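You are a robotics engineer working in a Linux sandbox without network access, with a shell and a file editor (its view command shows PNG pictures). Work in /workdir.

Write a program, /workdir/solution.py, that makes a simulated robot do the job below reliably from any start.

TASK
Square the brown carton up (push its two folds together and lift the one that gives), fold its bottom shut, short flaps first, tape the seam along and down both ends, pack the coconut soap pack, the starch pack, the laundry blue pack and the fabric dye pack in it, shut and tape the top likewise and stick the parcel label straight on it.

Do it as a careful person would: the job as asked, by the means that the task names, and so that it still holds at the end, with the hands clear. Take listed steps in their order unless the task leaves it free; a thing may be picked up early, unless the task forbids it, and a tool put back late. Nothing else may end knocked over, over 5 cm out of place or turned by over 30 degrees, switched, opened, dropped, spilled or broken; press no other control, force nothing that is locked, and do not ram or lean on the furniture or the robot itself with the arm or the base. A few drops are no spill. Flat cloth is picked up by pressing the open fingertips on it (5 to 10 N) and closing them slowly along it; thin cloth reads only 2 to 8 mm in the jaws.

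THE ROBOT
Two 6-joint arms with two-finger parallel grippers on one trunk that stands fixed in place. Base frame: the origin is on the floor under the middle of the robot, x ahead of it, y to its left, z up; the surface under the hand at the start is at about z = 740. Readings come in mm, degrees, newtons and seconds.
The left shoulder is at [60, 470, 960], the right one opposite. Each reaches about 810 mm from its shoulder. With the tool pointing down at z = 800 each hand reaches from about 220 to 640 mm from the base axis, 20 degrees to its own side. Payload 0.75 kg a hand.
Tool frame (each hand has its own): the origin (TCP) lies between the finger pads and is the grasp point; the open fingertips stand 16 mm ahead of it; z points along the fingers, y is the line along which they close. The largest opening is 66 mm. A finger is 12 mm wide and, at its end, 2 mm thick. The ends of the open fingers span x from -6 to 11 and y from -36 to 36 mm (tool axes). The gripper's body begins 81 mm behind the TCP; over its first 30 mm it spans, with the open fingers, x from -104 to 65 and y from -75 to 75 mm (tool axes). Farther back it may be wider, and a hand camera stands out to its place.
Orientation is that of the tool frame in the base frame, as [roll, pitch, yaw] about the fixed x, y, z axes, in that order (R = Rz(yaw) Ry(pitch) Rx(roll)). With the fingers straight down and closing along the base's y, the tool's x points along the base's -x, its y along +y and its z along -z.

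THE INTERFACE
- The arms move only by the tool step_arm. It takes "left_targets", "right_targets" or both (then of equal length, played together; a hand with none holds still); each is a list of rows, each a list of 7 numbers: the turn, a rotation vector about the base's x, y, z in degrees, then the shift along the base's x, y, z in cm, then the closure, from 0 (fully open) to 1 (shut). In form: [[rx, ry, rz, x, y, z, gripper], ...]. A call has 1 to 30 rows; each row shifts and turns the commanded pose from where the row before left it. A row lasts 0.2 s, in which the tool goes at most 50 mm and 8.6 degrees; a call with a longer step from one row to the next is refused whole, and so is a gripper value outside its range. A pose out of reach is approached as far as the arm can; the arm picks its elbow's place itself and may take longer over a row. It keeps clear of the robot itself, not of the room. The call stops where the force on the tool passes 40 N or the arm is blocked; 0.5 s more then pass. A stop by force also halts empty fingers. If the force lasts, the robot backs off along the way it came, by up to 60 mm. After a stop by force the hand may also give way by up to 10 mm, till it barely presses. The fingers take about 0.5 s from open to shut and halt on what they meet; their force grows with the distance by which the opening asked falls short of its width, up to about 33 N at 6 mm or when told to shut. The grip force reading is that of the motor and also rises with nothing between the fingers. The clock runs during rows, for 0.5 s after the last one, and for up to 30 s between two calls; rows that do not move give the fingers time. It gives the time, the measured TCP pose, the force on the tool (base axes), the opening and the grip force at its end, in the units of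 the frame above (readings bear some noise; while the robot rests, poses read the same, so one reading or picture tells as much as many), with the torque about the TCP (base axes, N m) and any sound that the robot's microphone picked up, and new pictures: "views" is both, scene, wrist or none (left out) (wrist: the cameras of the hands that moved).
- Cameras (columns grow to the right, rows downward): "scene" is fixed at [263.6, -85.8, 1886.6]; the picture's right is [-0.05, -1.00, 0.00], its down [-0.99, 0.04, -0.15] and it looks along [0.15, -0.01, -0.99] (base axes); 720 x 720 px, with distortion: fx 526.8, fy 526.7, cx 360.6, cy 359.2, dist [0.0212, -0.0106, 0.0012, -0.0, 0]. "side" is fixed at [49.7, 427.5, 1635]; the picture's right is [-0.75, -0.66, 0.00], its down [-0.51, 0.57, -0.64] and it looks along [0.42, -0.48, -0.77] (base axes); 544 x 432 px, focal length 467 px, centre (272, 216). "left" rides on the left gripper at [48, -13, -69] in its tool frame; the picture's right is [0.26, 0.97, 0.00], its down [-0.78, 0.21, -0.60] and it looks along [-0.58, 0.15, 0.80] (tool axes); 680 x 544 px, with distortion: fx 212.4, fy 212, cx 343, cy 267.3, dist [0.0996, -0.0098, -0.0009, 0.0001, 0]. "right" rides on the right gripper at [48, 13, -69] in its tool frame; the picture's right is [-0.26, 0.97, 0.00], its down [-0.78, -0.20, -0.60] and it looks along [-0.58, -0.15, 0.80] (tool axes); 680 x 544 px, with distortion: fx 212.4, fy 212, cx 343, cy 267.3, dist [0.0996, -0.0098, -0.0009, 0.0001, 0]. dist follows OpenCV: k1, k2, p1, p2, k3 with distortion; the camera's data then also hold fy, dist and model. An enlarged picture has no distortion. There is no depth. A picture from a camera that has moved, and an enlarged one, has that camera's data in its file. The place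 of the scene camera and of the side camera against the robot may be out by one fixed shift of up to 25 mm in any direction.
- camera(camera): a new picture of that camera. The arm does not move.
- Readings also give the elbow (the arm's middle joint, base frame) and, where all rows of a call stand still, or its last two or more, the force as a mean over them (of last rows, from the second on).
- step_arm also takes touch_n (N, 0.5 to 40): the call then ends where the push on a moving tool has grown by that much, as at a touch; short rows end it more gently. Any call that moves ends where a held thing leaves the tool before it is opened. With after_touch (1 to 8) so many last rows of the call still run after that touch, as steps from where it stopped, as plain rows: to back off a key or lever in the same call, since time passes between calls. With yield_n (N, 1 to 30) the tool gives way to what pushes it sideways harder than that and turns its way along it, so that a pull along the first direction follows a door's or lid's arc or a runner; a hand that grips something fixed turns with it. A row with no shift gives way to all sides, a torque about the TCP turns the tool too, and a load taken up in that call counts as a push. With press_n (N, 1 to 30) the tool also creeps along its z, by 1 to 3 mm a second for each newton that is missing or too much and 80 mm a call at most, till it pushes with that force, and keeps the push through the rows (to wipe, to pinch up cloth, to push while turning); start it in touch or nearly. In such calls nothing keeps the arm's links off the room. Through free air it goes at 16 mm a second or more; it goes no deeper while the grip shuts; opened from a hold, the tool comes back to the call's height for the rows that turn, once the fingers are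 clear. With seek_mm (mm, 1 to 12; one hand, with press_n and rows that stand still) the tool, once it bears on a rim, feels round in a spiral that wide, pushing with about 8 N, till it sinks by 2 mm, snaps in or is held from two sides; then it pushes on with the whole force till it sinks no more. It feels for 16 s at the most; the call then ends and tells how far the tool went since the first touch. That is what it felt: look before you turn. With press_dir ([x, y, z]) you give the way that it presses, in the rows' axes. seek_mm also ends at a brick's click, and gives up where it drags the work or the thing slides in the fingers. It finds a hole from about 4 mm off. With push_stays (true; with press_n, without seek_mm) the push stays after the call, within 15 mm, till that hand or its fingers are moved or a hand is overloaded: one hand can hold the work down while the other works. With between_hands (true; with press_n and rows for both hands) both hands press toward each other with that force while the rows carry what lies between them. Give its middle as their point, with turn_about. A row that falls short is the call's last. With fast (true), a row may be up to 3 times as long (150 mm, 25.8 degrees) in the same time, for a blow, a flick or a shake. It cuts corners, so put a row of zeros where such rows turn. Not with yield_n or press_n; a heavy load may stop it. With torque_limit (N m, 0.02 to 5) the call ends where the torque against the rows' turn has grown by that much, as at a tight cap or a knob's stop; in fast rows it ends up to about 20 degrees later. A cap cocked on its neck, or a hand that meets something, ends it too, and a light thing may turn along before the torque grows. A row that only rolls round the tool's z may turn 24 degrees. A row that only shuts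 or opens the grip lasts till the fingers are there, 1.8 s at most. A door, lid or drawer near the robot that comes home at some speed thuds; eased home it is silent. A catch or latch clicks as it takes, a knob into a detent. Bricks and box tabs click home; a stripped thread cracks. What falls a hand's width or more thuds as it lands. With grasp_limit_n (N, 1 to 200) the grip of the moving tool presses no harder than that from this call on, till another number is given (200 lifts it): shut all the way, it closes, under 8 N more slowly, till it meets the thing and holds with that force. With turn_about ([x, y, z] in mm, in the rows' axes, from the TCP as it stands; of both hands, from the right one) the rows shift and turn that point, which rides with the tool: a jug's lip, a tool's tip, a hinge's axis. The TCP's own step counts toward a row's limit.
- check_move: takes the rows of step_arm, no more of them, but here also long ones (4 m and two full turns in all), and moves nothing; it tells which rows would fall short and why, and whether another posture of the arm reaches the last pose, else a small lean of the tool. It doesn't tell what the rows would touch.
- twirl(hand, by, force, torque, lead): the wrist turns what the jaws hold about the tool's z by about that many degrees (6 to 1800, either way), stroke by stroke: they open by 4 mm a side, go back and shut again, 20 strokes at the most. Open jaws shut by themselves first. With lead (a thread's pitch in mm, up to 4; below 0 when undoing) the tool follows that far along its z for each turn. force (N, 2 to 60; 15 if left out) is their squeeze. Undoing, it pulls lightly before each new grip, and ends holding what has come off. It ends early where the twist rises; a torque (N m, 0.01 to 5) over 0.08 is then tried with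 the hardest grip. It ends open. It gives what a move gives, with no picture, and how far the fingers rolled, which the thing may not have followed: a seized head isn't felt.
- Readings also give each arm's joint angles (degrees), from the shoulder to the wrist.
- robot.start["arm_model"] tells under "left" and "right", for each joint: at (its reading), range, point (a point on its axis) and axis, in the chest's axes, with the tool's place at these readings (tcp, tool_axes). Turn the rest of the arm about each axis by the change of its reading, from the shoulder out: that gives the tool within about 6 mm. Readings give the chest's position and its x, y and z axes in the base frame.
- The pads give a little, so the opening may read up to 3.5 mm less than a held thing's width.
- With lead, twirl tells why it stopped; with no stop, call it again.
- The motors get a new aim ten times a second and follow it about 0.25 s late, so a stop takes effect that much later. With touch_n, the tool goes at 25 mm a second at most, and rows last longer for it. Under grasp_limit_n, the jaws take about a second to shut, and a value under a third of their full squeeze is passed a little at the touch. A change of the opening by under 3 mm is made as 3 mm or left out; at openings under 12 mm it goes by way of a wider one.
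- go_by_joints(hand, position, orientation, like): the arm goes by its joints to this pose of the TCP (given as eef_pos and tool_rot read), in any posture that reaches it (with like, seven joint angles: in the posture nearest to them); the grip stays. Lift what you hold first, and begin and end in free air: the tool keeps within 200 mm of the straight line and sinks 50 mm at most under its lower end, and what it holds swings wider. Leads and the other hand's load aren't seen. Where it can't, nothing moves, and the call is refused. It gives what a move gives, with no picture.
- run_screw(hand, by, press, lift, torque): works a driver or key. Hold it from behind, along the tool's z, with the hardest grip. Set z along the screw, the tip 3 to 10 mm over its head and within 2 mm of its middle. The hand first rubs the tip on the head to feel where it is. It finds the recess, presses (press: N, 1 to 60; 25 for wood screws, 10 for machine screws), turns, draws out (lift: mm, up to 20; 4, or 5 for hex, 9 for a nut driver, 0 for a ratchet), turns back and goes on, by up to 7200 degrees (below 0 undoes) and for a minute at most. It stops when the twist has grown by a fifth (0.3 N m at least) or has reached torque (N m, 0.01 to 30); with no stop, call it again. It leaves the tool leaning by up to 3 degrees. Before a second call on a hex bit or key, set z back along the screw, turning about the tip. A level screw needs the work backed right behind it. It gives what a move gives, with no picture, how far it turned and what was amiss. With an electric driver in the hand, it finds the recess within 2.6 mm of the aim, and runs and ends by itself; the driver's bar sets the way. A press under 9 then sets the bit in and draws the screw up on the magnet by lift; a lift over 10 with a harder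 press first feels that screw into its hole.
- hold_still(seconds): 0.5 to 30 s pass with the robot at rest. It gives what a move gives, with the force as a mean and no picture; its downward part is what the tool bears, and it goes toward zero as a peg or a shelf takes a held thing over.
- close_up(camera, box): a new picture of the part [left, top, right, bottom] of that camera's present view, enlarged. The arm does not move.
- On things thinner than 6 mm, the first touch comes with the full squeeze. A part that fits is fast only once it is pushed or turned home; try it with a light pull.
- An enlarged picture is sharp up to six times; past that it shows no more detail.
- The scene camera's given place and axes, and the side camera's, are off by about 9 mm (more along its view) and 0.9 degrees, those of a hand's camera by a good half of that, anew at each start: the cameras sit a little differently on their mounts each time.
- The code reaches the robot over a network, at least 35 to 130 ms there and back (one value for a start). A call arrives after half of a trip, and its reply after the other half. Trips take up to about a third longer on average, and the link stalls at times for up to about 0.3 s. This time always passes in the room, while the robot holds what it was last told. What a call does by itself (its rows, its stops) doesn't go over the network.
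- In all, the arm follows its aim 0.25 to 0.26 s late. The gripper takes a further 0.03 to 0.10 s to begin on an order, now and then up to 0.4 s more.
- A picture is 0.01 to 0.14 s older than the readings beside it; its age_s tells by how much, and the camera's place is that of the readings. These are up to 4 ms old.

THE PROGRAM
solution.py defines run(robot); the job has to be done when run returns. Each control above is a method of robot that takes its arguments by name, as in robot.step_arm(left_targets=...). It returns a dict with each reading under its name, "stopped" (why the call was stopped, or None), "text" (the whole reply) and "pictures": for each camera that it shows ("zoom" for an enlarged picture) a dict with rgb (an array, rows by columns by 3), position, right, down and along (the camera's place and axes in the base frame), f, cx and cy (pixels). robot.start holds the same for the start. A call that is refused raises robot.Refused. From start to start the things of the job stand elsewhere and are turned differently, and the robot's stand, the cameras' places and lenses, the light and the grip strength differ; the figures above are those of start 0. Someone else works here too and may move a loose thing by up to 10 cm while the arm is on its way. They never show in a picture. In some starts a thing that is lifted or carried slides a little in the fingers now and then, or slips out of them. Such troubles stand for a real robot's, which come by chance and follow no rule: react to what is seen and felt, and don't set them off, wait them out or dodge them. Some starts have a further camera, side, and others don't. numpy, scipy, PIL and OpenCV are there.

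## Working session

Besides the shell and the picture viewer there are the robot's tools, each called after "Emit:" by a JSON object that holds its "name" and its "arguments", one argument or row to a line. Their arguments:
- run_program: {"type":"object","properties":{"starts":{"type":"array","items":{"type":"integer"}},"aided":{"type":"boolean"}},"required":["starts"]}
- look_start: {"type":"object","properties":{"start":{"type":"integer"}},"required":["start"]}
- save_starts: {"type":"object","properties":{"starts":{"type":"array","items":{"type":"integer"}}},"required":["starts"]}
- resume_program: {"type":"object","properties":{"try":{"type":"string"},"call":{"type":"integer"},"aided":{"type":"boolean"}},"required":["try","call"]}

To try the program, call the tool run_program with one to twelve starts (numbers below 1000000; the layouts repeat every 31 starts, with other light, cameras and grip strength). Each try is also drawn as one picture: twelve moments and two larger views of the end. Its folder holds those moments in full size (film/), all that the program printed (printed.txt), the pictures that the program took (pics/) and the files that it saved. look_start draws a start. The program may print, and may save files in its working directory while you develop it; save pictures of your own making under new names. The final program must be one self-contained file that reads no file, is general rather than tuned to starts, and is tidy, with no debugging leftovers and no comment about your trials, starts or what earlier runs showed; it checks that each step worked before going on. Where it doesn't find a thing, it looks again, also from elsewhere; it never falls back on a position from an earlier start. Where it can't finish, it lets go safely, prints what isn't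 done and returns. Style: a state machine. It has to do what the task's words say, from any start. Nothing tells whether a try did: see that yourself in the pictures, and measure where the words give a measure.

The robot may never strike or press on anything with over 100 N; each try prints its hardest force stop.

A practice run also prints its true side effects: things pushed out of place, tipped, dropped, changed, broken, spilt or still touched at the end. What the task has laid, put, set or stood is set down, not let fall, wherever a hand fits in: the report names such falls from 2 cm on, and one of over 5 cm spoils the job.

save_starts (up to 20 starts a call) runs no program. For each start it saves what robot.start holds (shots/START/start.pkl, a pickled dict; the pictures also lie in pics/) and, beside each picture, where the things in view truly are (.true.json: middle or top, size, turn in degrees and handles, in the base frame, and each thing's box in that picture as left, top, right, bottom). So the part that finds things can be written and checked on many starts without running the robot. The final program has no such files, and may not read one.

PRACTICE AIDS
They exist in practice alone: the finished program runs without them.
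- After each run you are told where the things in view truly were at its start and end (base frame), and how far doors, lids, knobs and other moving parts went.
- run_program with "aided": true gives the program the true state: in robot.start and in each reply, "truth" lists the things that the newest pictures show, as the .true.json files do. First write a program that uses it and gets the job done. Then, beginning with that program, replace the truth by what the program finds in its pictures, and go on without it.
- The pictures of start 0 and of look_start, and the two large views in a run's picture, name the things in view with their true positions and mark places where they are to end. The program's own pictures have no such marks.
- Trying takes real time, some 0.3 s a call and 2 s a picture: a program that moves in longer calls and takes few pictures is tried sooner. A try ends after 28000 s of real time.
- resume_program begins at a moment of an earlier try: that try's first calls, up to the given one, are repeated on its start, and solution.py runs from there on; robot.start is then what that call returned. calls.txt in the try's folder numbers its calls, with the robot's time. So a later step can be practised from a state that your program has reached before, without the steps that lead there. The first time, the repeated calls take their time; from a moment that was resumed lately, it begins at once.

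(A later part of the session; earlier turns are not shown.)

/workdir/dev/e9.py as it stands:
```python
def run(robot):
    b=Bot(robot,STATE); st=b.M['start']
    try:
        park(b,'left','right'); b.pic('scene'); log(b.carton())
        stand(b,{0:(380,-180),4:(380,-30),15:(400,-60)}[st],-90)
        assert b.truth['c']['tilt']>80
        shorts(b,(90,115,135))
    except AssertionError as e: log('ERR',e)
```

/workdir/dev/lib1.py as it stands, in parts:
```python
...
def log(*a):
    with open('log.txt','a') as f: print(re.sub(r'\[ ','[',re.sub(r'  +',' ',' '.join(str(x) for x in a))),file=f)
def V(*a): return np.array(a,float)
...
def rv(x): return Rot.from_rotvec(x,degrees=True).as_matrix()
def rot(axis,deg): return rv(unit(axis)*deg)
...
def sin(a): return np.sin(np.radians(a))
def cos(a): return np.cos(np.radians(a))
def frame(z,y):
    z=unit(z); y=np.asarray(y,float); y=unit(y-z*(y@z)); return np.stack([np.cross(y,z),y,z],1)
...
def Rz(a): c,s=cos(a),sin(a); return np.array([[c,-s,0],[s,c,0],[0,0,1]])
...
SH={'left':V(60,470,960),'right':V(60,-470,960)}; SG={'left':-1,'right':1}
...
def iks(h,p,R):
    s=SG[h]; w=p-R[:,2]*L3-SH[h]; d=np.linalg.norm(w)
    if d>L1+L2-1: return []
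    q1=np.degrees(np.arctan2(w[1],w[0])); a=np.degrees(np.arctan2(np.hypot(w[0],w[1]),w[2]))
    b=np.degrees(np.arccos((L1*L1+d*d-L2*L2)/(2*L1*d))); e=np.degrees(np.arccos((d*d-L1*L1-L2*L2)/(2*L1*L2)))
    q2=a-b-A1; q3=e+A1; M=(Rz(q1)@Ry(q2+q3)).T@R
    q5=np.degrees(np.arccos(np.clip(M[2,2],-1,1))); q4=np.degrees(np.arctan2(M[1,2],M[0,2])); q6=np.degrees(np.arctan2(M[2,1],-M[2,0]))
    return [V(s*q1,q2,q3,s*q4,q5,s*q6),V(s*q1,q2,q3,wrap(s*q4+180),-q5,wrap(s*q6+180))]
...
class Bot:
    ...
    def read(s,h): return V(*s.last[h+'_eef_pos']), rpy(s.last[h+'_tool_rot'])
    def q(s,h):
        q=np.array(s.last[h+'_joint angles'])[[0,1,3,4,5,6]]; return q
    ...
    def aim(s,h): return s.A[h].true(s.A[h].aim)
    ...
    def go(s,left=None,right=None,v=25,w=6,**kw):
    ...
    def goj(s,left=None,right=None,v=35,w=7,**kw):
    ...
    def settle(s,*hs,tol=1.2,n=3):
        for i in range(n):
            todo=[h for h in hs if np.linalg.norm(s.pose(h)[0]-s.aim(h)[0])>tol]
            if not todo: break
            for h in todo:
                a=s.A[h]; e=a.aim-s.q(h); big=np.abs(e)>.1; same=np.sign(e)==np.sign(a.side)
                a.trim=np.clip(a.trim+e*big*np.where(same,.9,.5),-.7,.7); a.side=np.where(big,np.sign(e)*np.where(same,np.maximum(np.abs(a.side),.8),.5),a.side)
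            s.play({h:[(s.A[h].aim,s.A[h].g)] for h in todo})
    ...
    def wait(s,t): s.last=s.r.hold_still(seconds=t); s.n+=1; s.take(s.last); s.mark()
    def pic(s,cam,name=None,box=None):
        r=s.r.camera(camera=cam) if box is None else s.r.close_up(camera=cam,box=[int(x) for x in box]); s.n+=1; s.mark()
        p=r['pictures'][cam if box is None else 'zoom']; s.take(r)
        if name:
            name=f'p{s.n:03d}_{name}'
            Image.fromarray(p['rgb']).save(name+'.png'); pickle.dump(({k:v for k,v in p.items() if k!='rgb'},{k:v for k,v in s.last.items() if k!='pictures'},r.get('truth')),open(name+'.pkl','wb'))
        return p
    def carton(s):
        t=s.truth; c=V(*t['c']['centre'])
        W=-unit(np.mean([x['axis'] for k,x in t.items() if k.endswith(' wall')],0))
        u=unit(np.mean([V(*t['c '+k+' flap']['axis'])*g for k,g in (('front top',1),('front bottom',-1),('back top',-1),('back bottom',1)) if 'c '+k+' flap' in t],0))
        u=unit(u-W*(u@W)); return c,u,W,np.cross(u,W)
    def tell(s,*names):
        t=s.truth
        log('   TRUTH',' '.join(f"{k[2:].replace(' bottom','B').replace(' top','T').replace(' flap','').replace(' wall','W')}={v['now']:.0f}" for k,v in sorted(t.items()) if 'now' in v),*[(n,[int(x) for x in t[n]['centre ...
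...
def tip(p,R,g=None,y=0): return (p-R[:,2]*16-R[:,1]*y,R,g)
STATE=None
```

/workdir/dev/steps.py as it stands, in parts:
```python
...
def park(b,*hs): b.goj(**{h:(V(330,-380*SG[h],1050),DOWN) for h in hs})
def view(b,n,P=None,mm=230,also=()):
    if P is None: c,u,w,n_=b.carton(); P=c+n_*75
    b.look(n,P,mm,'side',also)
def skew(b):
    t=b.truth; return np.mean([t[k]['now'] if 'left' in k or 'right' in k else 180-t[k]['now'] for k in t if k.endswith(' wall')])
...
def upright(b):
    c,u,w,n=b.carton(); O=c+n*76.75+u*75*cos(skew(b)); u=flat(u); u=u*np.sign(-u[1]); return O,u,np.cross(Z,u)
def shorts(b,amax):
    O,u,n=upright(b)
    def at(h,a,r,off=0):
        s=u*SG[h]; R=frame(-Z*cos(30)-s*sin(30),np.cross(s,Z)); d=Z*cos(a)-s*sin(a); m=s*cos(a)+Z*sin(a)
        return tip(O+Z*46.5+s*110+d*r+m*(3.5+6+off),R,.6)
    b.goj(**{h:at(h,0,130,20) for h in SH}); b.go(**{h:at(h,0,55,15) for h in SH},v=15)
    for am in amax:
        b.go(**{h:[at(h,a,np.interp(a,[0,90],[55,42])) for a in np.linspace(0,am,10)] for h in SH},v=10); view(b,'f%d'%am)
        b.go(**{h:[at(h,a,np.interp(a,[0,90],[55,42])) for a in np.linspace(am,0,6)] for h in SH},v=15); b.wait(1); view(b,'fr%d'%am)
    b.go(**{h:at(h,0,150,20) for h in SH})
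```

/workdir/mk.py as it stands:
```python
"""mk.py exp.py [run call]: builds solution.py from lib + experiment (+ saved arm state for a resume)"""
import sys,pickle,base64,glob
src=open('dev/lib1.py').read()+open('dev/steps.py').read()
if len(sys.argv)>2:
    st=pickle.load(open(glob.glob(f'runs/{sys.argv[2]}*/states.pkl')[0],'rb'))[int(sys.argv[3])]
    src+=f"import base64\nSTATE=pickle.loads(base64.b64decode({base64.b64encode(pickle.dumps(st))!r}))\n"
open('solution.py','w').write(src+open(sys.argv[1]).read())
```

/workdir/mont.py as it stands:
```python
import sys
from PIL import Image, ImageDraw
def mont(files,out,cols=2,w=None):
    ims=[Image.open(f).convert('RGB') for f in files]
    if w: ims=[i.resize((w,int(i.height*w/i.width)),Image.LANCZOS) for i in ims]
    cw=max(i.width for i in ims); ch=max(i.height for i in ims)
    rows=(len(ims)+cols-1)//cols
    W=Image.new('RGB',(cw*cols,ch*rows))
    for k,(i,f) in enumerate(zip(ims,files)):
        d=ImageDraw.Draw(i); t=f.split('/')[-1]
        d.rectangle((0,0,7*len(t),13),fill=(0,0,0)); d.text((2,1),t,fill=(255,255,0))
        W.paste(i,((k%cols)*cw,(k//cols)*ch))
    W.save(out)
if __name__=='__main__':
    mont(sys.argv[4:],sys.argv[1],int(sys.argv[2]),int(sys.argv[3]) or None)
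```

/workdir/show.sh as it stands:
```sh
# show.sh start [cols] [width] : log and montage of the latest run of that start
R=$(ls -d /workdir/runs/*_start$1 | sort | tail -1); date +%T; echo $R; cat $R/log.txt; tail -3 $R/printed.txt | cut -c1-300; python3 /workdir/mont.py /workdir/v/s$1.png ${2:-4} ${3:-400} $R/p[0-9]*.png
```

View /workdir/v/s15.png

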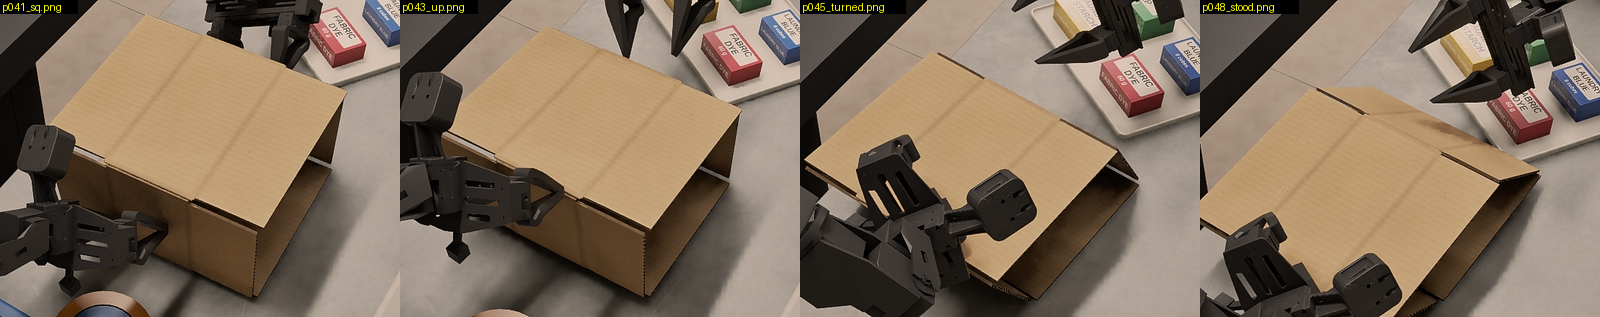

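```bash
cd /workdir && cat >> dev/steps.py <<'E'
def stand(b,goal,yaw,h='right'):
    c,u,w,n=b.carton(); a=skew(b); B=c+n*(3.5+150*sin(a))+u*150*cos(a); F=np.stack([u,w,n],1)
    G=frame(Y,Z*-SG[h]*FLIP); g=lambda B,F,d,k=None: tip(B+F[:,1]*d,F@G,k)
    b.goj(**{h:g(B+Z*60,F,-165,.3)}); b.go(**{h:[g(B,F,-150),g(B,F,-33)]},v=15); b.settle(h); b.go(**{h:g(B,F,-33,1.)}); view(b,'pinch')
    F1=Rz(yaw)@np.stack([X,-Z,Y],1); r=Rot.from_matrix(F1@F.T).as_rotvec(degrees=True); B1=V(*goal,740+127.5)+F1[:,2]*76.75
    def at(k):
        t=90*k; p=B+(B1-B)*k; p[2]=740+127.5*sin(t)+155*cos(t)+25; return g(p,rv(r*k)@F,-33)
    b.go(**{h:[at(k) for k in np.linspace(0,1,13)]},v=18,w=5); view(b,'turned')
    b.go(**{h:g(B1,F1,-33)},v=6); b.go(**{h:g(B1,F1,-33,.5)}); b.go(**{h:g(B1,F1,-170)}); view(b,'stood')
FLIP=1
E
cat > dev/t.py <<'E'
exec(open('dev/lib1.py').read()+open('dev/steps.py').read())
F=np.stack([-Y,X,Z],1)
for y in (Z,-Z):
  for k in (0,.25,.5,.75,1):
    R=rot(Y,90*k)@F@frame(Y,y); p=V(410,-120,900+70*sin(180*k))
    print(y[2],k,[q.round() for q in iks('right',p,R)])
E
python3 dev/t.py
```

```text
1.0 0 [array([  67.,   38.,  112., -110.,   79., -118.]), array([ 67.,  38., 112.,  70., -79.,  62.])]
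1.0 0.25 [array([  65.,   20.,  111.,  -88.,   57., -145.]), array([ 65.,  20., 111.,  92., -57.,  35.])]
1.0 0.5 [array([ 59.,  15., 100., -51.,  52., 177.]), array([ 59.,  15., 100., 129., -52.,  -3.])]
1.0 0.75 [array([ 52.,  20.,  87., -20.,  60., 150.]), array([ 52.,  20.,  87., 160., -60., -30.])]
1.0 1 [array([ 45.,  31.,  75.,  -0.,  73., 135.]), array([  45.,   31.,   75., -180.,  -73.,  -45.])]
-1.0 0 [array([  67.,   38.,  112., -110.,   79.,   62.]), array([  67.,   38.,  112.,   70.,  -79., -118.])]
-1.0 0.25 [array([ 65.,  20., 111., -88.,  57.,  35.]), array([  65.,   20.,  111.,   92.,  -57., -145.])]
-1.0 0.5 [array([ 59.,  15., 100., -51.,  52.,  -3.]), array([ 59.,  15., 100., 129., -52., 177.])]
-1.0 0.75 [array([ 52.,  20.,  87., -20.,  60., -30.]), array([ 52.,  20.,  87., 160., -60., 150.])]
-1.0 1 [array([ 45.,  31.,  75.,  -0.,  73., -45.]), array([  45.,   31.,   75., -180.,  -73.,  135.])]
```

```bash
cd /workdir && sed -i 's/15:(400,-60)/15:(385,-110)/' dev/e9.py && python3 mk.py dev/e9.py 020_start15 37
```

```text
(no output)
```

Emit:
{"name": "resume_program", "arguments": {
  "try": "020_start15",
  "call": 37,
  "aided": true
}}

```text
start 15: the program ran to its end; ended at 90 s after 10 calls; force stops 0; side effects: carton back bottom is still touched; picture: runs/021_start15/film.png
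truly, at the start (base frame, mm): brown carton middle [446.0, -10.0, 742.0], turned -90.0 degrees; coconut soap pack middle [427.0, 347.0, 762.0], turned -34.0 degrees; brown carton inside top [401.0, -10.0, 818.0], turned -90.0 degrees; starch pack middle [377.0, 274.0, 761.0], turned -34.0 degrees; laundry blue pack middle [533.0, 274.0, 759.0], turned -34.0 degrees; fabric dye pack middle [483.0, 202.0, 758.0], turned -34.0 degrees; parcel label middle [420.0, -522.0, 815.0], turned -90.0 degrees; brown carton back bottom flap middle [357.0, -160.0, 751.0], turned to 0.0 degrees (shut 90.0, open 0.0); brown carton back wall middle [446.0, -160.0, 751.0], turned to 178.0 degrees (shut 90.0, open 0.0); brown carton front bottom flap middle [357.0, -10.0, 742.0], turned to 0.0 degrees (shut 90.0, open 0.0); brown carton left bottom flap middle [361.0, 25.0, 748.0], turned to 0.0 degrees (shut 90.0, open 0.0); goods tray middle [455.0, 274.0, 745.0], turned -124.0 degrees; brown carton left wall middle [446.0, 25.0, 748.0], turned to 2.0 degrees (shut 90.0, open 0.0); brown carton back top flap middle [535.0, -160.0, 751.0], turned to 0.0 degrees (shut 90.0, open 0.0); brown carton front top flap middle [535.0, -10.0, 742.0], turned to 0.0 degrees (shut 90.0, open 0.0); brown carton left top flap middle [531.0, 25.0, 748.0], turned to 0.0 degrees (shut 90.0, open 0.0)
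truly, at the end (base frame, mm): brown carton middle [310.0, -93.0, 866.0], turned -90.0 degrees; coconut soap pack middle [427.0, 347.0, 762.0], turned -34.0 degrees; brown carton inside top [387.0, -92.0, 911.0], turned -90.0 degrees; starch pack middle [377.0, 274.0, 761.0], turned -34.0 degrees; laundry blue pack middle [533.0, 274.0, 759.0], turned -34.0 degrees; fabric dye pack middle [483.0, 202.0, 758.0], turned -34.0 degrees; parcel label middle [420.0, -522.0, 815.0], turned -90.0 degrees; brown carton back bottom flap middle [462.0, -112.0, 955.0], turned to 1.4 degrees (shut 90.0, open 0.0); brown carton back wall middle [463.0, -112.0, 866.0], turned to 98.2 degrees (shut 90.0, open 0.0); brown carton right bottom flap middle [387.0, -214.0, 951.0], turned to -0.0 degrees (shut 90.0, open 0.0); brown carton right wall middle [387.0, -214.0, 866.0], turned to 81.8 degrees (shut 90.0, open 0.0); brown carton back top flap middle [462.0, -112.0, 778.0], turned to 0.4 degrees (shut 90.0, open 0.0); brown carton left bottom flap middle [386.0, 9.0, 951.0], turned to 0.0 degrees (shut 90.0, open 0.0); brown carton left wall middle [386.0, 9.0, 866.0], turned to 81.8 degrees (shut 90.0, open 0.0); brown carton front bottom flap middle [310.0, -93.0, 955.0], turned to 0.2 degrees (shut 90.0, open 0.0); brown carton right top flap middle [387.0, -214.0, 782.0], turned to -0.0 degrees (shut 90.0, open 0.0)
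truly, parts that move: brown carton back bottom flap turns from 90 (shut) to 0 (open) degrees: 0 at the start, 0 to 1.4 on the way, 1.4 at the end; brown carton back wall turns from 90 (shut) to 0 (open) degrees: 178 at the start, 97 to 178 on the way, 98.2 at the end; brown carton front bottom flap turns from 90 (shut) to 0 (open) degrees: 0 at the start, 0 to 0.2 on the way, 0.2 at the end; brown carton left bottom flap turns from 90 (shut) to 0 (open) degrees: 0 at the start, 0 to 0 on the way, 0 at the end; brown carton left wall turns from 90 (shut) to 0 (open) degrees: 2 at the start, 2 to 83 on the way, 81.8 at the end; brown carton back top flap turns from 90 (shut) to 0 (open) degrees: 0 at the start, 0 to 0.4 on the way, 0.4 at the end; brown carton front top flap turns from 90 (shut) to 0 (open) degrees: 0 at the start, 0 to 0 on the way, 0 at the end; brown carton left top flap turns from 90 (shut) to 0 (open) degrees: 0 at the start, 0 to 0 on the way, 0 at the end
```

```bash
cd /workdir && sh show.sh 15 4 400 | cut -c1-160
```

```text
17:06:58
/workdir/runs/021_start15
#38 t72 l p[329 379 1052] e[-1 -1 2] er0.2 F[6 -2 0] g0.0
#38 t72 r p[329 -381 1051] e[-1 -1 1] er0.2 F[11 3 2] g13.3
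(array([454., -106., 742.]), array([0., -1., 0.]), array([1., -0., -0.]), array([0., 0., 1.]))
#40 t77 r p[274 -126 955] e[1 -1 0] er0.5 F[0 2 3] g46.2
#41 t80 r p[405 -124 894] e[0 0 0] er0.4 F[-5 -9 6] g46.2
#42 t81 r p[406 -123 894] e[1 1 -1] er0.4 F[-4 -5 5] g2.5
 TRUTH backB=1 backT=0 backW=98 frontB=0 leftB=0 leftT=0 leftW=82 rightB=-0 rightT=-0 rightW=82 ('c', [460, -105, 742], -90.0, 0)
#44 t87 r p[460 -110 944] e[-2 0 2] er0.4 F[-16 -13 -5] g2.5
 TRUTH backB=1 backT=0 backW=98 frontB=0 leftB=0 leftW=82 rightB=-0 rightT=-0 rightW=82 ('c', [309, -92, 890], -90.0, 90)
#46 t89 r p[463 -111 918] e[1 -1 2] er0.2 F[6 4 9] g2.5
#47 t90 r p[462 -111 917] e[1 -1 1] er0.2 F[1 1 8] g32.5
ERR ('path', 'right', array([461.8, -110. , 1053.5]), None)
```

View /workdir/v/s15.png

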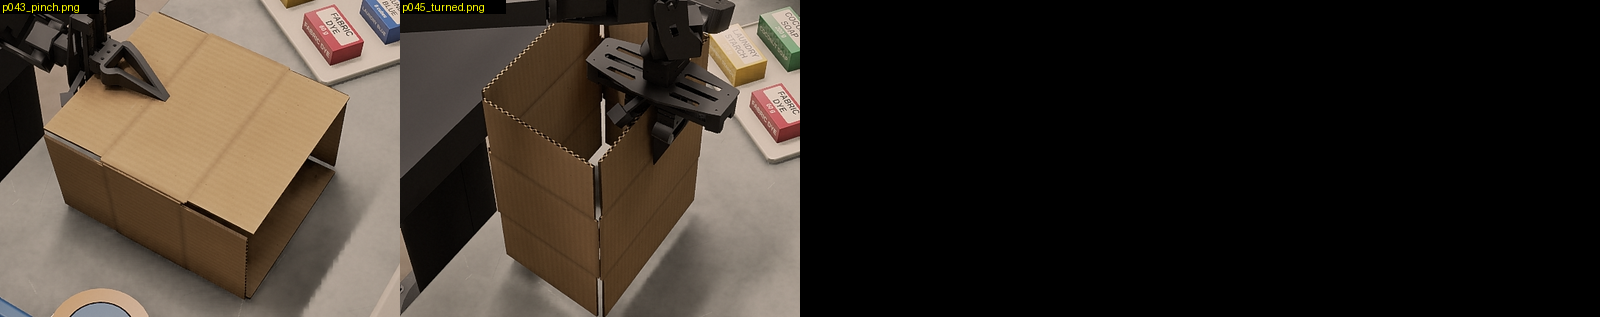

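```bash
cd /workdir
cat > dev/e9.py <<'E'
def run(robot):
    b=Bot(robot,STATE); st=b.M['start']
    try:
        p,R=b.aim('right'); p=p+R[:,2]*16
        b.go(right=[tip(p+Z*60,rot(X,12)@R),tip(p+Z*125,rot(X,35)@R)]); park(b,'right'); view(b,'stood',V(387,-100,900))
        shorts(b,(90,115,140))
    except AssertionError as e: log('ERR',e)
E
sed -i 's/np.interp(a,\[0,90\],\[55,42\])/np.interp(a,[0,90,140],[55,42,35])/g' dev/steps.py
python3 mk.py dev/e9.py 021_start15 47
```

```text
(no output)
```

Emit:
{"name": "resume_program", "arguments": {
  "try": "021_start15",
  "call": 47,
  "aided": true
}}

```text
start 15: the program ran to its end; ended at 126 s after 21 calls; force stops 0; side effects: none; picture: runs/022_start15/film.png
truly, at the start (base frame, mm): brown carton middle [446.0, -10.0, 742.0], turned -90.0 degrees; coconut soap pack middle [427.0, 347.0, 762.0], turned -34.0 degrees; brown carton inside top [401.0, -10.0, 818.0], turned -90.0 degrees; starch pack middle [377.0, 274.0, 761.0], turned -34.0 degrees; laundry blue pack middle [533.0, 274.0, 759.0], turned -34.0 degrees; fabric dye pack middle [483.0, 202.0, 758.0], turned -34.0 degrees; parcel label middle [420.0, -522.0, 815.0], turned -90.0 degrees; brown carton back bottom flap middle [357.0, -160.0, 751.0], turned to 0.0 degrees (shut 90.0, open 0.0); brown carton back wall middle [446.0, -160.0, 751.0], turned to 178.0 degrees (shut 90.0, open 0.0); brown carton front bottom flap middle [357.0, -10.0, 742.0], turned to 0.0 degrees (shut 90.0, open 0.0); brown carton left bottom flap middle [361.0, 25.0, 748.0], turned to 0.0 degrees (shut 90.0, open 0.0); goods tray middle [455.0, 274.0, 745.0], turned -124.0 degrees; brown carton left wall middle [446.0, 25.0, 748.0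], turned to 2.0 degrees (shut 90.0, open 0.0); brown carton back top flap middle [535.0, -160.0, 751.0], turned to 0.0 degrees (shut 90.0, open 0.0); brown carton front top flap middle [535.0, -10.0, 742.0], turned to 0.0 degrees (shut 90.0, open 0.0); brown carton left top flap middle [531.0, 25.0, 748.0], turned to 0.0 degrees (shut 90.0, open 0.0)
truly, at the end (base frame, mm): brown carton middle [295.0, -169.0, 866.0], turned -5.0 degrees; coconut soap pack middle [427.0, 347.0, 762.0], turned -34.0 degrees; brown carton inside top [301.0, -92.0, 911.0], turned -5.0 degrees; starch pack middle [377.0, 274.0, 761.0], turned -34.0 degrees; laundry blue pack middle [533.0, 274.0, 759.0], turned -34.0 degrees; fabric dye pack middle [483.0, 202.0, 758.0], turned -34.0 degrees; parcel label middle [420.0, -522.0, 815.0], turned -90.0 degrees; brown carton back bottom flap middle [376.0, -39.0, 955.0], turned to 0.9 degrees (shut 90.0, open 0.0); brown carton front bottom flap middle [295.0, -169.0, 955.0], turned to -0.4 degrees (shut 90.0, open 0.0); brown carton right bottom flap middle [446.0, -114.0, 951.0], turned to 1.2 degrees (shut 90.0, open 0.0); brown carton back wall middle [376.0, -39.0, 866.0], turned to 117.8 degrees (shut 90.0, open 0.0); brown carton left bottom flap middle [225.0, -94.0, 951.0], turned to 1.2 degrees (shut 90.0, open 0.0); brown carton right wall middle [447.0, -114.0, 866.0], turned to 62.2 degrees (shut 90.0, open 0.0); brown carton left wall middle [224.0, -94.0, 866.0], turned to 62.2 degrees (shut 90.0, open 0.0); brown carton back top flap middle [376.0, -39.0, 778.0], turned to 1.0 degrees (shut 90.0, open 0.0); brown carton front top flap middle [295.0, -169.0, 778.0], turned to -0.5 degrees (shut 90.0, open 0.0)
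truly, parts that move: brown carton back bottom flap turns from 90 (shut) to 0 (open) degrees: 0 at the start, -1 to 1.5 on the way, 0.9 at the end; brown carton back wall turns from 90 (shut) to 0 (open) degrees: 178 at the start, 97 to 178 on the way, 117.8 at the end; brown carton front bottom flap turns from 90 (shut) to 0 (open) degrees: 0 at the start, -1.3 to 0.2 on the way, -0.4 at the end; brown carton left bottom flap turns from 90 (shut) to 0 (open) degrees: 0 at the start, 0 to 1.7 on the way, 1.2 at the end; brown carton left wall turns from 90 (shut) to 0 (open) degrees: 2 at the start, 2 to 83 on the way, 62.2 at the end; brown carton back top flap turns from 90 (shut) to 0 (open) degrees: 0 at the start, 0 to 1.2 on the way, 1 at the end; brown carton front top flap turns from 90 (shut) to 0 (open) degrees: 0 at the start, -0.5 to 0.1 on the way, -0.5 at the end; brown carton left top flap turns from 90 (shut) to 0 (open) degrees: 0 at the start, 0 to 0 on the way, 0 at the end
```

```bash
cd /workdir && sh show.sh 15 4 400 | cut -c1-160
```

```text
17:09:25
/workdir/runs/022_start15
#48 t92 r p[463 -120 1037] e[1 -1 -2] er0.3 F[16 10 3] g32.5
#49 t95 r p[328 -380 1051] e[-2 0 1] er0.2 F[10 4 2] g32.5
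 TRUTH backB=2 backW=98 frontB=0 rightB=-0 rightT=-0 rightW=82 ('c', [310, -93, 866], -89.0, 90)
#51 t99 l p[385 45 1055] e[-1 0 -1] er0.3 F[-8 10 -3] g26.0
#51 t99 r p[388 -250 1056] e[0 1 0] er0.4 F[-10 -4 -4] g26.4
#52 t101 l p[384 39 980] e[-1 -1 -1] er0.5 F[2 0 4] g26.0
#52 t101 r p[388 -245 980] e[0 1 -1] er0.3 F[2 -1 6] g26.4
#53 t103 l p[386 -28 936] e[-1 0 1] er0.2 F[2 -1 6] g26.0
#53 t103 r p[387 -180 936] e[0 0 0] er0.4 F[1 -1 4] g26.4
 TRUTH backB=-1 backW=144 frontB=-1 leftB=2 leftT=0 leftW=36 rightB=2 rightT=-0 rightW=36 ('c', [309, -108, 866], -34.0, 90)
#55 t106 l p[386 23 979] e[0 -1 -3] er0.5 F[11 -13 2] g26.0
#55 t106 r p[388 -231 980] e[-1 0 -1] er0.4 F[12 6 -2] g26.4
 TRUTH backB=-1 backW=117 frontB=-1 frontT=0 leftB=1 leftW=63 rightB=1 rightT=-0 rightW=63 ('c', [317, -159, 868], -38.0, 90)
#58 t111 l p[387 -28 931] e[1 -4 12] er1.5 F[6 -5 16] g26.4
#58 t111 r p[389 -177 930] e[2 5 12] er1.7 F[1 1 21] g25.7
 TRUTH backB=1 backT=1 backW=135 frontB=-1 leftB=1 leftW=45 rightB=2 rightT=-0 rightW=45 ('c', [301, -134, 866], -20.0, 90)
#60 t114 l p[386 24 981] e[1 0 0] er0.3 F[11 -14 2] g26.0
#60 t114 r p[389 -231 981] e[1 0 -1] er0.2 F[12 5 -1] g26.4
 TRUTH backB=1 backT=1 backW=119 frontB=-1 leftB=1 leftW=61 rightB=1 rightT=-0 rightW=61 ('c', [298, -156, 866], -15.0, 90)
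#63 t120 l p[387 -15 915] e[1 0 9] er0.8 F[7 -8 2] g26.0
#63 t120 r p[397 -183 929] e[9 8 23] er3.9 F[10 5 28] g26.7
 TRUTH backB=1 backT=1 backW=116 frontB=-0 leftB=1 leftW=64 rightB=1 rightT=-0 rightW=64 ('c', [302, -159, 872], -8.0, 88)
#65 t123 l p[387 23 980] e[1 -1 -1] er0.3 F[11 -12 1] g26.0
#65 t123 r p[388 -230 981] e[0 1 0] er0.2 F[12 6 -1] g26.4
 TRUTH backB=1 backT=1 backW=118 frontB=-0 frontT=-0 leftB=1 leftW=62 rightB=1 rightW=62 ('c', [295, -169, 866], -5.0, 90)
#68 t126 l p[387 44 1076] e[2 -1 0] er0.5 F[0 -1 -5] g26.0
#68 t126 r p[389 -249 1077] e[1 1 1] er0.6 F[1 2 -6] g26.4
```

View /workdir/v/s15.png

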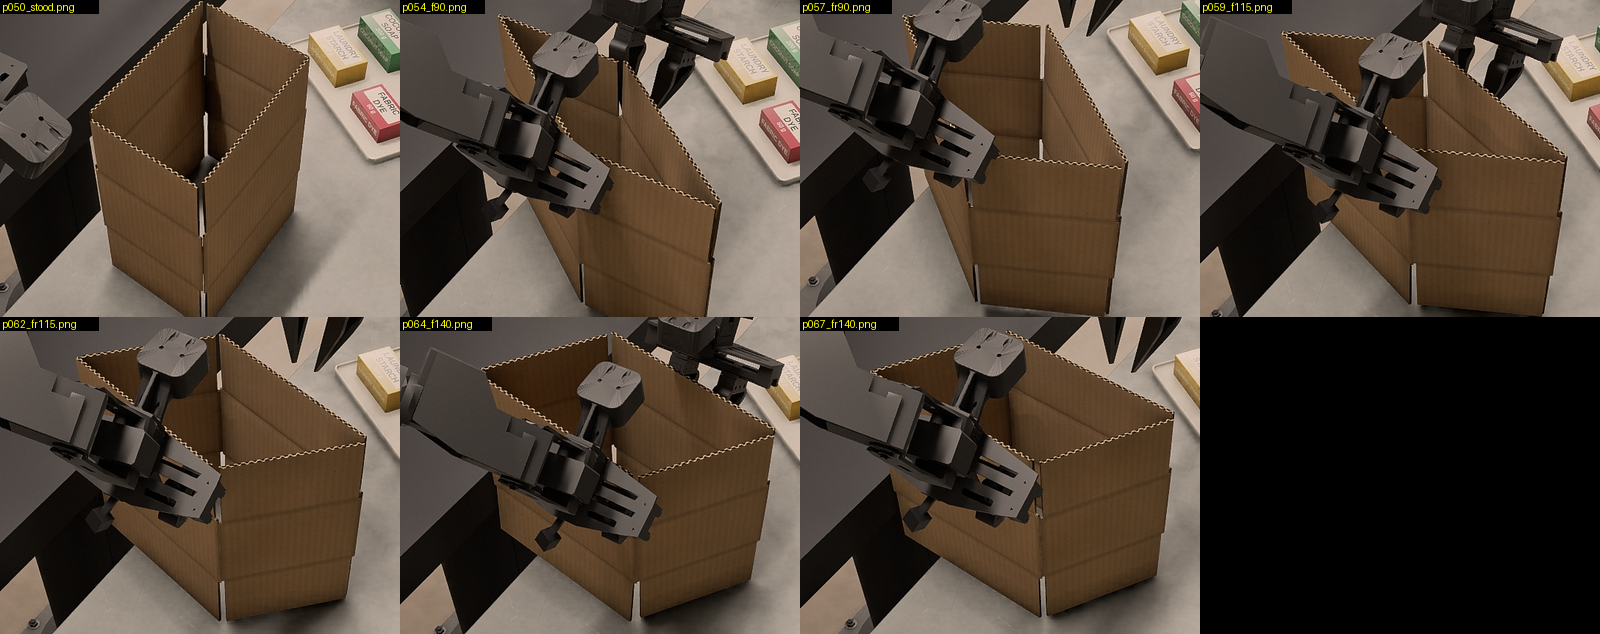

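```bash
cd /workdir && cat > dev/e9.py <<'E'
def run(robot):
    b=Bot(robot,STATE); b.pic('scene')
    O,u,n=upright(b)
    def at(h,a,r,off=0):
        s=u*SG[h]; R=frame(-Z*cos(35)-s*sin(35),np.cross(s,Z)); d=Z*cos(a)-s*sin(a); m=s*cos(a)+Z*sin(a)
        return tip(O+Z*46.5+s*110+d*r+m*(3.5+off)+(s*cos(35)-Z*sin(35))*6,R,0.)
    b.goj(**{h:at(h,0,130,20) for h in SH},say=False); b.go(**{h:at(h,0,66,12) for h in SH},v=15,say=False)
    for a in (0,4,8,14,25,45,70,90):
        b.go(**{h:at(h,a,np.interp(a,[0,25,90],[66,64,50])) for h in SH},v=4); b.pic('left'); b.tell()
        if abs(skew(b)-90)>20: break
    else:
        view(b,'f90')
        b.go(**{h:[at(h,a,np.interp(a,[0,25,90],[66,64,50])) for a in (70,45,20)] for h in SH},v=12); view(b,'r90')
        b.go(**{h:[at(h,a,np.interp(a,[0,25,90,135],[66,64,50,35])) for a in (45,70,90,105,120)] for h in SH},v=8); view(b,'f120')
        b.go(**{h:[at(h,a,50) for a in (90,60,20)] for h in SH},v=12)
    view(b,'end')
E
python3 mk.py dev/e9.py 022_start15 50
```

```text
(no output)
```

Emit:
{"name": "resume_program", "arguments": {
  "try": "022_start15",
  "call": 50,
  "aided": true
}}

```text
start 15: the program ran to its end; ended at 106 s after 14 calls; force stops 0; side effects: carton left bottom is still touched; carton right bottom is still touched; carton front bottom is still touched; picture: runs/023_start15/film.png
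truly, at the start (base frame, mm): brown carton middle [446.0, -10.0, 742.0], turned -90.0 degrees; coconut soap pack middle [427.0, 347.0, 762.0], turned -34.0 degrees; brown carton inside top [401.0, -10.0, 818.0], turned -90.0 degrees; starch pack middle [377.0, 274.0, 761.0], turned -34.0 degrees; laundry blue pack middle [533.0, 274.0, 759.0], turned -34.0 degrees; fabric dye pack middle [483.0, 202.0, 758.0], turned -34.0 degrees; parcel label middle [420.0, -522.0, 815.0], turned -90.0 degrees; brown carton back bottom flap middle [357.0, -160.0, 751.0], turned to 0.0 degrees (shut 90.0, open 0.0); brown carton back wall middle [446.0, -160.0, 751.0], turned to 178.0 degrees (shut 90.0, open 0.0); brown carton front bottom flap middle [357.0, -10.0, 742.0], turned to 0.0 degrees (shut 90.0, open 0.0); brown carton left bottom flap middle [361.0, 25.0, 748.0], turned to 0.0 degrees (shut 90.0, open 0.0); goods tray middle [455.0, 274.0, 745.0], turned -124.0 degrees; brown carton left wall middle [446.0, 25.0, 748.0], turned to 2.0 degrees (shut 90.0, open 0.0); brown carton back top flap middle [535.0, -160.0, 751.0], turned to 0.0 degrees (shut 90.0, open 0.0); brown carton front top flap middle [535.0, -10.0, 742.0], turned to 0.0 degrees (shut 90.0, open 0.0); brown carton left top flap middle [531.0, 25.0, 748.0], turned to 0.0 degrees (shut 90.0, open 0.0)
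truly, at the end (base frame, mm): brown carton middle [289.0, -111.0, 866.0], turned -52.0 degrees; coconut soap pack middle [427.0, 347.0, 762.0], turned -34.0 degrees; brown carton inside top [350.0, -64.0, 911.0], turned -52.0 degrees; starch pack middle [377.0, 274.0, 761.0], turned -34.0 degrees; laundry blue pack middle [533.0, 274.0, 759.0], turned -34.0 degrees; fabric dye pack middle [483.0, 202.0, 758.0], turned -34.0 degrees; parcel label middle [420.0, -522.0, 815.0], turned -90.0 degrees; brown carton right bottom flap middle [432.0, -192.0, 951.0], turned to 3.6 degrees (shut 90.0, open 0.0); brown carton left bottom flap middle [298.0, -20.0, 951.0], turned to 4.9 degrees (shut 90.0, open 0.0); brown carton back bottom flap middle [441.0, -100.0, 955.0], turned to 0.0 degrees (shut 90.0, open 0.0); brown carton right wall middle [432.0, -195.0, 866.0], turned to 55.6 degrees (shut 90.0, open 0.0); brown carton front bottom flap middle [288.0, -111.0, 955.0], turned to -0.6 degrees (shut 90.0, open 0.0); brown carton left wall middle [298.0, -16.0, 866.0], turned to 55.6 degrees (shut 90.0, open 0.0); brown carton back wall middle [441.0, -100.0, 866.0], turned to 124.4 degrees (shut 90.0, open 0.0); brown carton right top flap middle [432.0, -195.0, 782.0], turned to -0.0 degrees (shut 90.0, open 0.0); brown carton left top flap middle [298.0, -16.0, 782.0], turned to 0.0 degrees (shut 90.0, open 0.0)
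truly, parts that move: brown carton back bottom flap turns from 90 (shut) to 0 (open) degrees: 0 at the start, 0 to 1.5 on the way, 0 at the end; brown carton back wall turns from 90 (shut) to 0 (open) degrees: 178 at the start, 98.2 to 178 on the way, 124.4 at the end; brown carton front bottom flap turns from 90 (shut) to 0 (open) degrees: 0 at the start, -0.6 to 0.2 on the way, -0.6 at the end; brown carton left bottom flap turns from 90 (shut) to 0 (open) degrees: 0 at the start, 0 to 6.1 on the way, 4.9 at the end; brown carton left wall turns from 90 (shut) to 0 (open) degrees: 2 at the start, 2 to 81.8 on the way, 55.6 at the end; brown carton back top flap turns from 90 (shut) to 0 (open) degrees: 0 at the start, 0 to 0.4 on the way, 0.3 at the end; brown carton front top flap turns from 90 (shut) to 0 (open) degrees: 0 at the start, 0 to 0 on the way, 0 at the end; brown carton left top flap turns from 90 (shut) to 0 (open) degrees: 0 at the start, 0 to 0 on the way, 0 at the end
```

```bash
cd /workdir && sh show.sh 15 4 400 | cut -c1-160
```

```text
17:13:09
/workdir/runs/023_start15
#54 t102 l p[386 24 986] e[0 -1 -2] er0.1 F[-10 11 -3] g66.0
#54 t102 r p[389 -230 988] e[1 1 0] er0.5 F[-11 -4 -2] g65.4
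 TRUTH backB=1 backW=98 frontB=0 leftB=1 leftT=0 leftW=82 rightB=1 rightT=-0 rightW=82 ('c', [308, -100, 866], -86.0, 90)
#56 t102 l p[387 20 987] e[1 0 -1] er0.2 F[-9 11 -3] g66.0
#56 t102 r p[389 -226 987] e[0 0 0] er0.5 F[-9 -6 -1] g65.4
 TRUTH backB=1 backW=98 frontB=0 leftB=2 leftT=0 leftW=82 rightB=2 rightT=-0 rightW=82 ('c', [308, -105, 866], -81.0, 90)
#58 t104 l p[387 17 987] e[1 2 0] er0.3 F[-8 13 -2] g66.0
#58 t104 r p[389 -223 986] e[0 -1 -1] er0.5 F[-10 -6 -1] g65.4
 TRUTH backB=1 backW=98 frontB=0 leftB=5 leftT=0 leftW=82 rightB=4 rightT=-0 rightW=82 ('c', [308, -106, 866], -81.0, 90)
#60 t104 l p[387 10 985] e[2 1 -1] er0.3 F[-9 12 -2] g66.0
#60 t104 r p[389 -217 986] e[1 -2 0] er0.6 F[-10 -7 -1] g65.4
 TRUTH backB=0 backW=110 frontB=0 leftB=6 leftT=0 leftW=70 rightB=6 rightT=-0 rightW=70 ('c', [306, -107, 866], -70.0, 90)
#62 t106 l p[387 -2 982] e[1 1 0] er0.4 F[-10 12 -3] g66.0
#62 t106 r p[389 -204 983] e[2 -1 1] er0.6 F[-9 -6 0] g65.4
 TRUTH backB=0 backW=124 frontB=-1 leftB=5 leftT=0 leftW=56 rightB=4 rightT=-0 rightW=56 ('c', [289, -111, 866], -53.0, 90)
 TRUTH backB=0 backW=124 frontB=-1 leftB=5 leftT=0 leftW=56 rightB=4 rightT=-0 rightW=56 ('c', [289, -111, 866], -52.0, 90)
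```

View /workdir/v/s15.png

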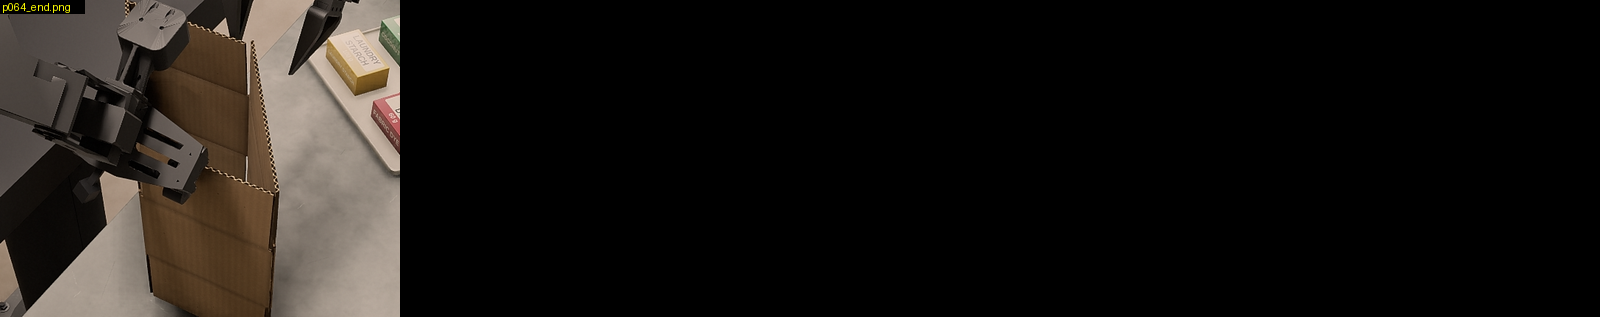

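```bash
cd /workdir; cat > dev/e9.py <<'E'
def run(robot):
    b=Bot(robot,STATE); b.pic('scene')
    O,u,n=upright(b)
    def at(h,a,r,off=0,t=20):
        s=u*SG[h]; R=frame(-Z*cos(t)-s*sin(t),-u*SG[h]); d=Z*cos(a)-s*sin(a); m=s*cos(a)+Z*sin(a)
        return tip(O+Z*46.5+s*110+d*r+m*(3.5+off)+R[:,1]*20,R,.4)
    b.goj(**{h:at(h,0,110,25) for h in SH},say=False); b.go(**{h:at(h,0,62,12) for h in SH},v=15,say=False)
    rr=lambda a: np.interp(a,[0,90,135],[62,58,45])
    for a in (0,5,10,16,25,45,70,90):
        b.go(**{h:at(h,a,rr(a)) for h in SH},v=4); b.pic('left'); b.tell()
        if a==10: b.wait(4); b.pic('left'); b.tell()
        if abs(skew(b)-90)>20: break
    else:
        view(b,'f90')
        b.go(**{h:[at(h,a,rr(a)) for a in (70,45,20)] for h in SH},v=12); view(b,'r90')
        b.go(**{h:[at(h,a,rr(a)) for a in (45,70,90,105,120)] for h in SH},v=8); view(b,'f120')
        b.go(**{h:[at(h,a,50) for a in (90,60,20)] for h in SH},v=12)
    view(b,'end')
E
python3 mk.py dev/e9.py 022_start15 50
```

```text
(no output)
```

Emit:
{"name": "resume_program", "arguments": {
  "try": "022_start15",
  "call": 50,
  "aided": true
}}

```text
start 15: the program ran to its end; ended at 127 s after 28 calls; force stops 0; side effects: none; picture: runs/024_start15/film.png
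truly, at the start (base frame, mm): brown carton middle [446.0, -10.0, 742.0], turned -90.0 degrees; coconut soap pack middle [427.0, 347.0, 762.0], turned -34.0 degrees; brown carton inside top [401.0, -10.0, 818.0], turned -90.0 degrees; starch pack middle [377.0, 274.0, 761.0], turned -34.0 degrees; laundry blue pack middle [533.0, 274.0, 759.0], turned -34.0 degrees; fabric dye pack middle [483.0, 202.0, 758.0], turned -34.0 degrees; parcel label middle [420.0, -522.0, 815.0], turned -90.0 degrees; brown carton back bottom flap middle [357.0, -160.0, 751.0], turned to 0.0 degrees (shut 90.0, open 0.0); brown carton back wall middle [446.0, -160.0, 751.0], turned to 178.0 degrees (shut 90.0, open 0.0); brown carton front bottom flap middle [357.0, -10.0, 742.0], turned to 0.0 degrees (shut 90.0, open 0.0); brown carton left bottom flap middle [361.0, 25.0, 748.0], turned to 0.0 degrees (shut 90.0, open 0.0); goods tray middle [455.0, 274.0, 745.0], turned -124.0 degrees; brown carton left wall middle [446.0, 25.0, 748.0], turned to 2.0 degrees (shut 90.0, open 0.0); brown carton back top flap middle [535.0, -160.0, 751.0], turned to 0.0 degrees (shut 90.0, open 0.0); brown carton front top flap middle [535.0, -10.0, 742.0], turned to 0.0 degrees (shut 90.0, open 0.0); brown carton left top flap middle [531.0, 25.0, 748.0], turned to 0.0 degrees (shut 90.0, open 0.0)
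truly, at the end (base frame, mm): brown carton middle [309.0, -101.0, 866.0], turned -92.0 degrees; coconut soap pack middle [427.0, 347.0, 762.0], turned -34.0 degrees; brown carton inside top [386.0, -104.0, 911.0], turned -92.0 degrees; starch pack middle [377.0, 274.0, 761.0], turned -34.0 degrees; laundry blue pack middle [533.0, 274.0, 759.0], turned -34.0 degrees; fabric dye pack middle [483.0, 202.0, 758.0], turned -34.0 degrees; parcel label middle [420.0, -522.0, 815.0], turned -90.0 degrees; brown carton left bottom flap middle [388.0, -28.0, 933.0], turned to 58.2 degrees (shut 90.0, open 0.0); brown carton right bottom flap middle [384.0, -187.0, 934.0], turned to 56.3 degrees (shut 90.0, open 0.0); brown carton back bottom flap middle [463.0, -113.0, 955.0], turned to -1.5 degrees (shut 90.0, open 0.0); brown carton front bottom flap middle [308.0, -101.0, 955.0], turned to -1.5 degrees (shut 90.0, open 0.0); brown carton left wall middle [391.0, 5.0, 866.0], turned to 87.4 degrees (shut 90.0, open 0.0); brown carton right wall middle [381.0, -219.0, 866.0], turned to 87.4 degrees (shut 90.0, open 0.0); brown carton back wall middle [462.0, -113.0, 866.0], turned to 92.6 degrees (shut 90.0, open 0.0); brown carton left top flap middle [391.0, 5.0, 782.0], turned to 0.0 degrees (shut 90.0, open 0.0); brown carton right top flap middle [381.0, -219.0, 782.0], turned to -0.0 degrees (shut 90.0, open 0.0)
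truly, parts that move: brown carton back bottom flap turns from 90 (shut) to 0 (open) degrees: 0 at the start, -1.5 to 1.5 on the way, -1.5 at the end; brown carton back wall turns from 90 (shut) to 0 (open) degrees: 178 at the start, 92.6 to 178 on the way, 92.6 at the end; brown carton front bottom flap turns from 90 (shut) to 0 (open) degrees: 0 at the start, -1.5 to 0.2 on the way, -1.5 at the end; brown carton left bottom flap turns from 90 (shut) to 0 (open) degrees: 0 at the start, 0 to 115 on the way, 58.2 at the end; brown carton left wall turns from 90 (shut) to 0 (open) degrees: 2 at the start, 2 to 87.4 on the way, 87.4 at the end; brown carton back top flap turns from 90 (shut) to 0 (open) degrees: 0 at the start, 0 to 0.4 on the way, 0.3 at the end; brown carton front top flap turns from 90 (shut) to 0 (open) degrees: 0 at the start, 0 to 0 on the way, 0 at the end; brown carton left top flap turns from 90 (shut) to 0 (open) degrees: 0 at the start, 0 to 0 on the way, 0 at the end
```

```bash
cd /workdir && sh show.sh 15 4 400 | cut -c1-160
```

```text
17:19:44
/workdir/runs/024_start15
#54 t104 l p[387 -4 996] e[1 -1 0] er0.3 F[-11 16 -6] g40.0
#54 t104 r p[389 -203 996] e[1 1 0] er0.3 F[-10 -7 -2] g39.7
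 TRUTH backB=2 backW=98 frontB=0 leftB=2 leftT=0 leftW=82 rightB=1 rightT=-0 rightW=82 ('c', [310, -94, 866], -90.0, 90)
#56 t104 l p[388 -7 996] e[2 2 0] er0.4 F[-9 15 -4] g40.3
#56 t104 r p[389 -199 996] e[1 -1 0] er0.5 F[-10 -9 -2] g39.7
 TRUTH backB=2 backW=98 frontB=0 leftB=5 leftT=0 leftW=82 rightB=5 rightT=-0 rightW=82 ('c', [311, -94, 866], -90.0, 90)
#58 t106 l p[389 -12 996] e[3 2 0] er0.5 F[-12 19 -7] g40.3
#58 t106 r p[390 -195 996] e[2 -3 0] er0.6 F[-10 -10 -3] g40.0
 TRUTH backB=1 backW=98 frontB=0 leftB=8 leftT=0 leftW=82 rightB=9 rightT=-0 rightW=82 ('c', [312, -95, 866], -90.0, 90)
 TRUTH backB=1 backW=98 frontB=0 leftB=9 leftT=0 leftW=82 rightB=9 rightT=-0 rightW=82 ('c', [312, -95, 867], -90.0, 90)
#62 t111 l p[391 -17 994] e[5 3 0] er0.7 F[-11 20 -5] g40.6
#62 t111 r p[391 -191 995] e[3 -4 1] er0.8 F[-9 -11 -2] g40.0
 TRUTH backB=1 backW=98 frontB=0 leftB=13 leftT=0 leftW=82 rightB=13 rightT=-0 rightW=82 ('c', [313, -95, 866], -91.0, 90)
#64 t112 l p[392 -25 993] e[5 4 2] er0.8 F[-12 22 -5] g40.6
#64 t112 r p[391 -182 992] e[3 -4 1] er0.8 F[-8 -11 0] g40.0
 TRUTH backB=0 backW=97 frontB=0 leftB=21 leftT=0 leftW=83 rightB=22 rightT=-0 rightW=83 ('c', [314, -96, 866], -92.0, 90)
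#66 t114 l p[391 -43 984] e[5 4 5] er0.7 F[-13 22 -5] g40.6
#66 t114 r p[391 -164 981] e[3 -4 1] er0.7 F[-8 -12 0] g40.0
 TRUTH backB=-1 backW=95 frontB=-1 leftB=40 leftT=0 leftW=85 rightB=43 rightT=-0 rightW=85 ('c', [313, -97, 866], -93.0, 90)
#68 t116 l p[392 -60 965] e[5 1 7] er0.9 F[-4 10 3] g40.0
#68 t116 r p[390 -149 961] e[3 -3 4] er0.8 F[2 -4 9] g39.7
 TRUTH backB=-2 backW=93 frontB=-1 leftB=63 leftT=0 leftW=87 rightB=66 rightT=-0 rightW=87 ('c', [313, -99, 866], -93.0, 90)
#70 t118 l p[396 -59 945] e[9 5 7] er0.8 F[5 4 12] g39.4
#70 t118 r p[393 -150 941] e[6 -8 4] er1.2 F[2 -12 9] g38.8
 TRUTH backB=-2 backW=93 frontB=-2 leftB=84 leftT=0 leftW=87 rightB=84 rightT=-0 rightW=87 ('c', [316, -100, 866], -93.0, 90)
 TRUTH backB=-2 backW=93 frontB=-2 leftB=84 leftT=0 leftW=87 rightB=85 rightT=-0 rightW=87 ('c', [316, -100, 866], -93.0, 90)
#73 t120 l p[387 -25 990] e[1 -1 -3] er0.1 F[14 -19 4] g40.0
#73 t120 r p[388 -182 994] e[0 1 1] er0.4 F[12 9 0] g39.4
 TRUTH backB=-2 backW=94 frontB=-2 leftB=42 leftT=0 leftW=86 rightB=42 rightT=-0 rightW=86 ('c', [312, -100, 866], -92.0, 90)
#75 t124 l p[387 -53 920] e[1 -2 7] er0.8 F[12 -21 4] g39.4
#75 t124 r p[386 -152 917] e[-1 3 5] er0.8 F[2 5 8] g39.1
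 TRUTH backB=-2 backW=93 frontB=-2 leftB=115 leftT=0 leftW=87 rightB=110 rightT=-0 rightW=87 ('c', [308, -100, 866], -92.0, 90)
#77 t127 l p[387 -21 979] e[1 -1 -4] er0.2 F[13 -19 4] g40.0
#77 t127 r p[386 -187 981] e[-2 -1 -1] er0.4 F[12 8 0] g39.4
 TRUTH backB=-2 backW=93 frontB=-2 leftB=58 leftT=0 leftW=87 rightB=56 rightT=-0 rightW=87 ('c', [309, -101, 866], -92.0, 90)
```

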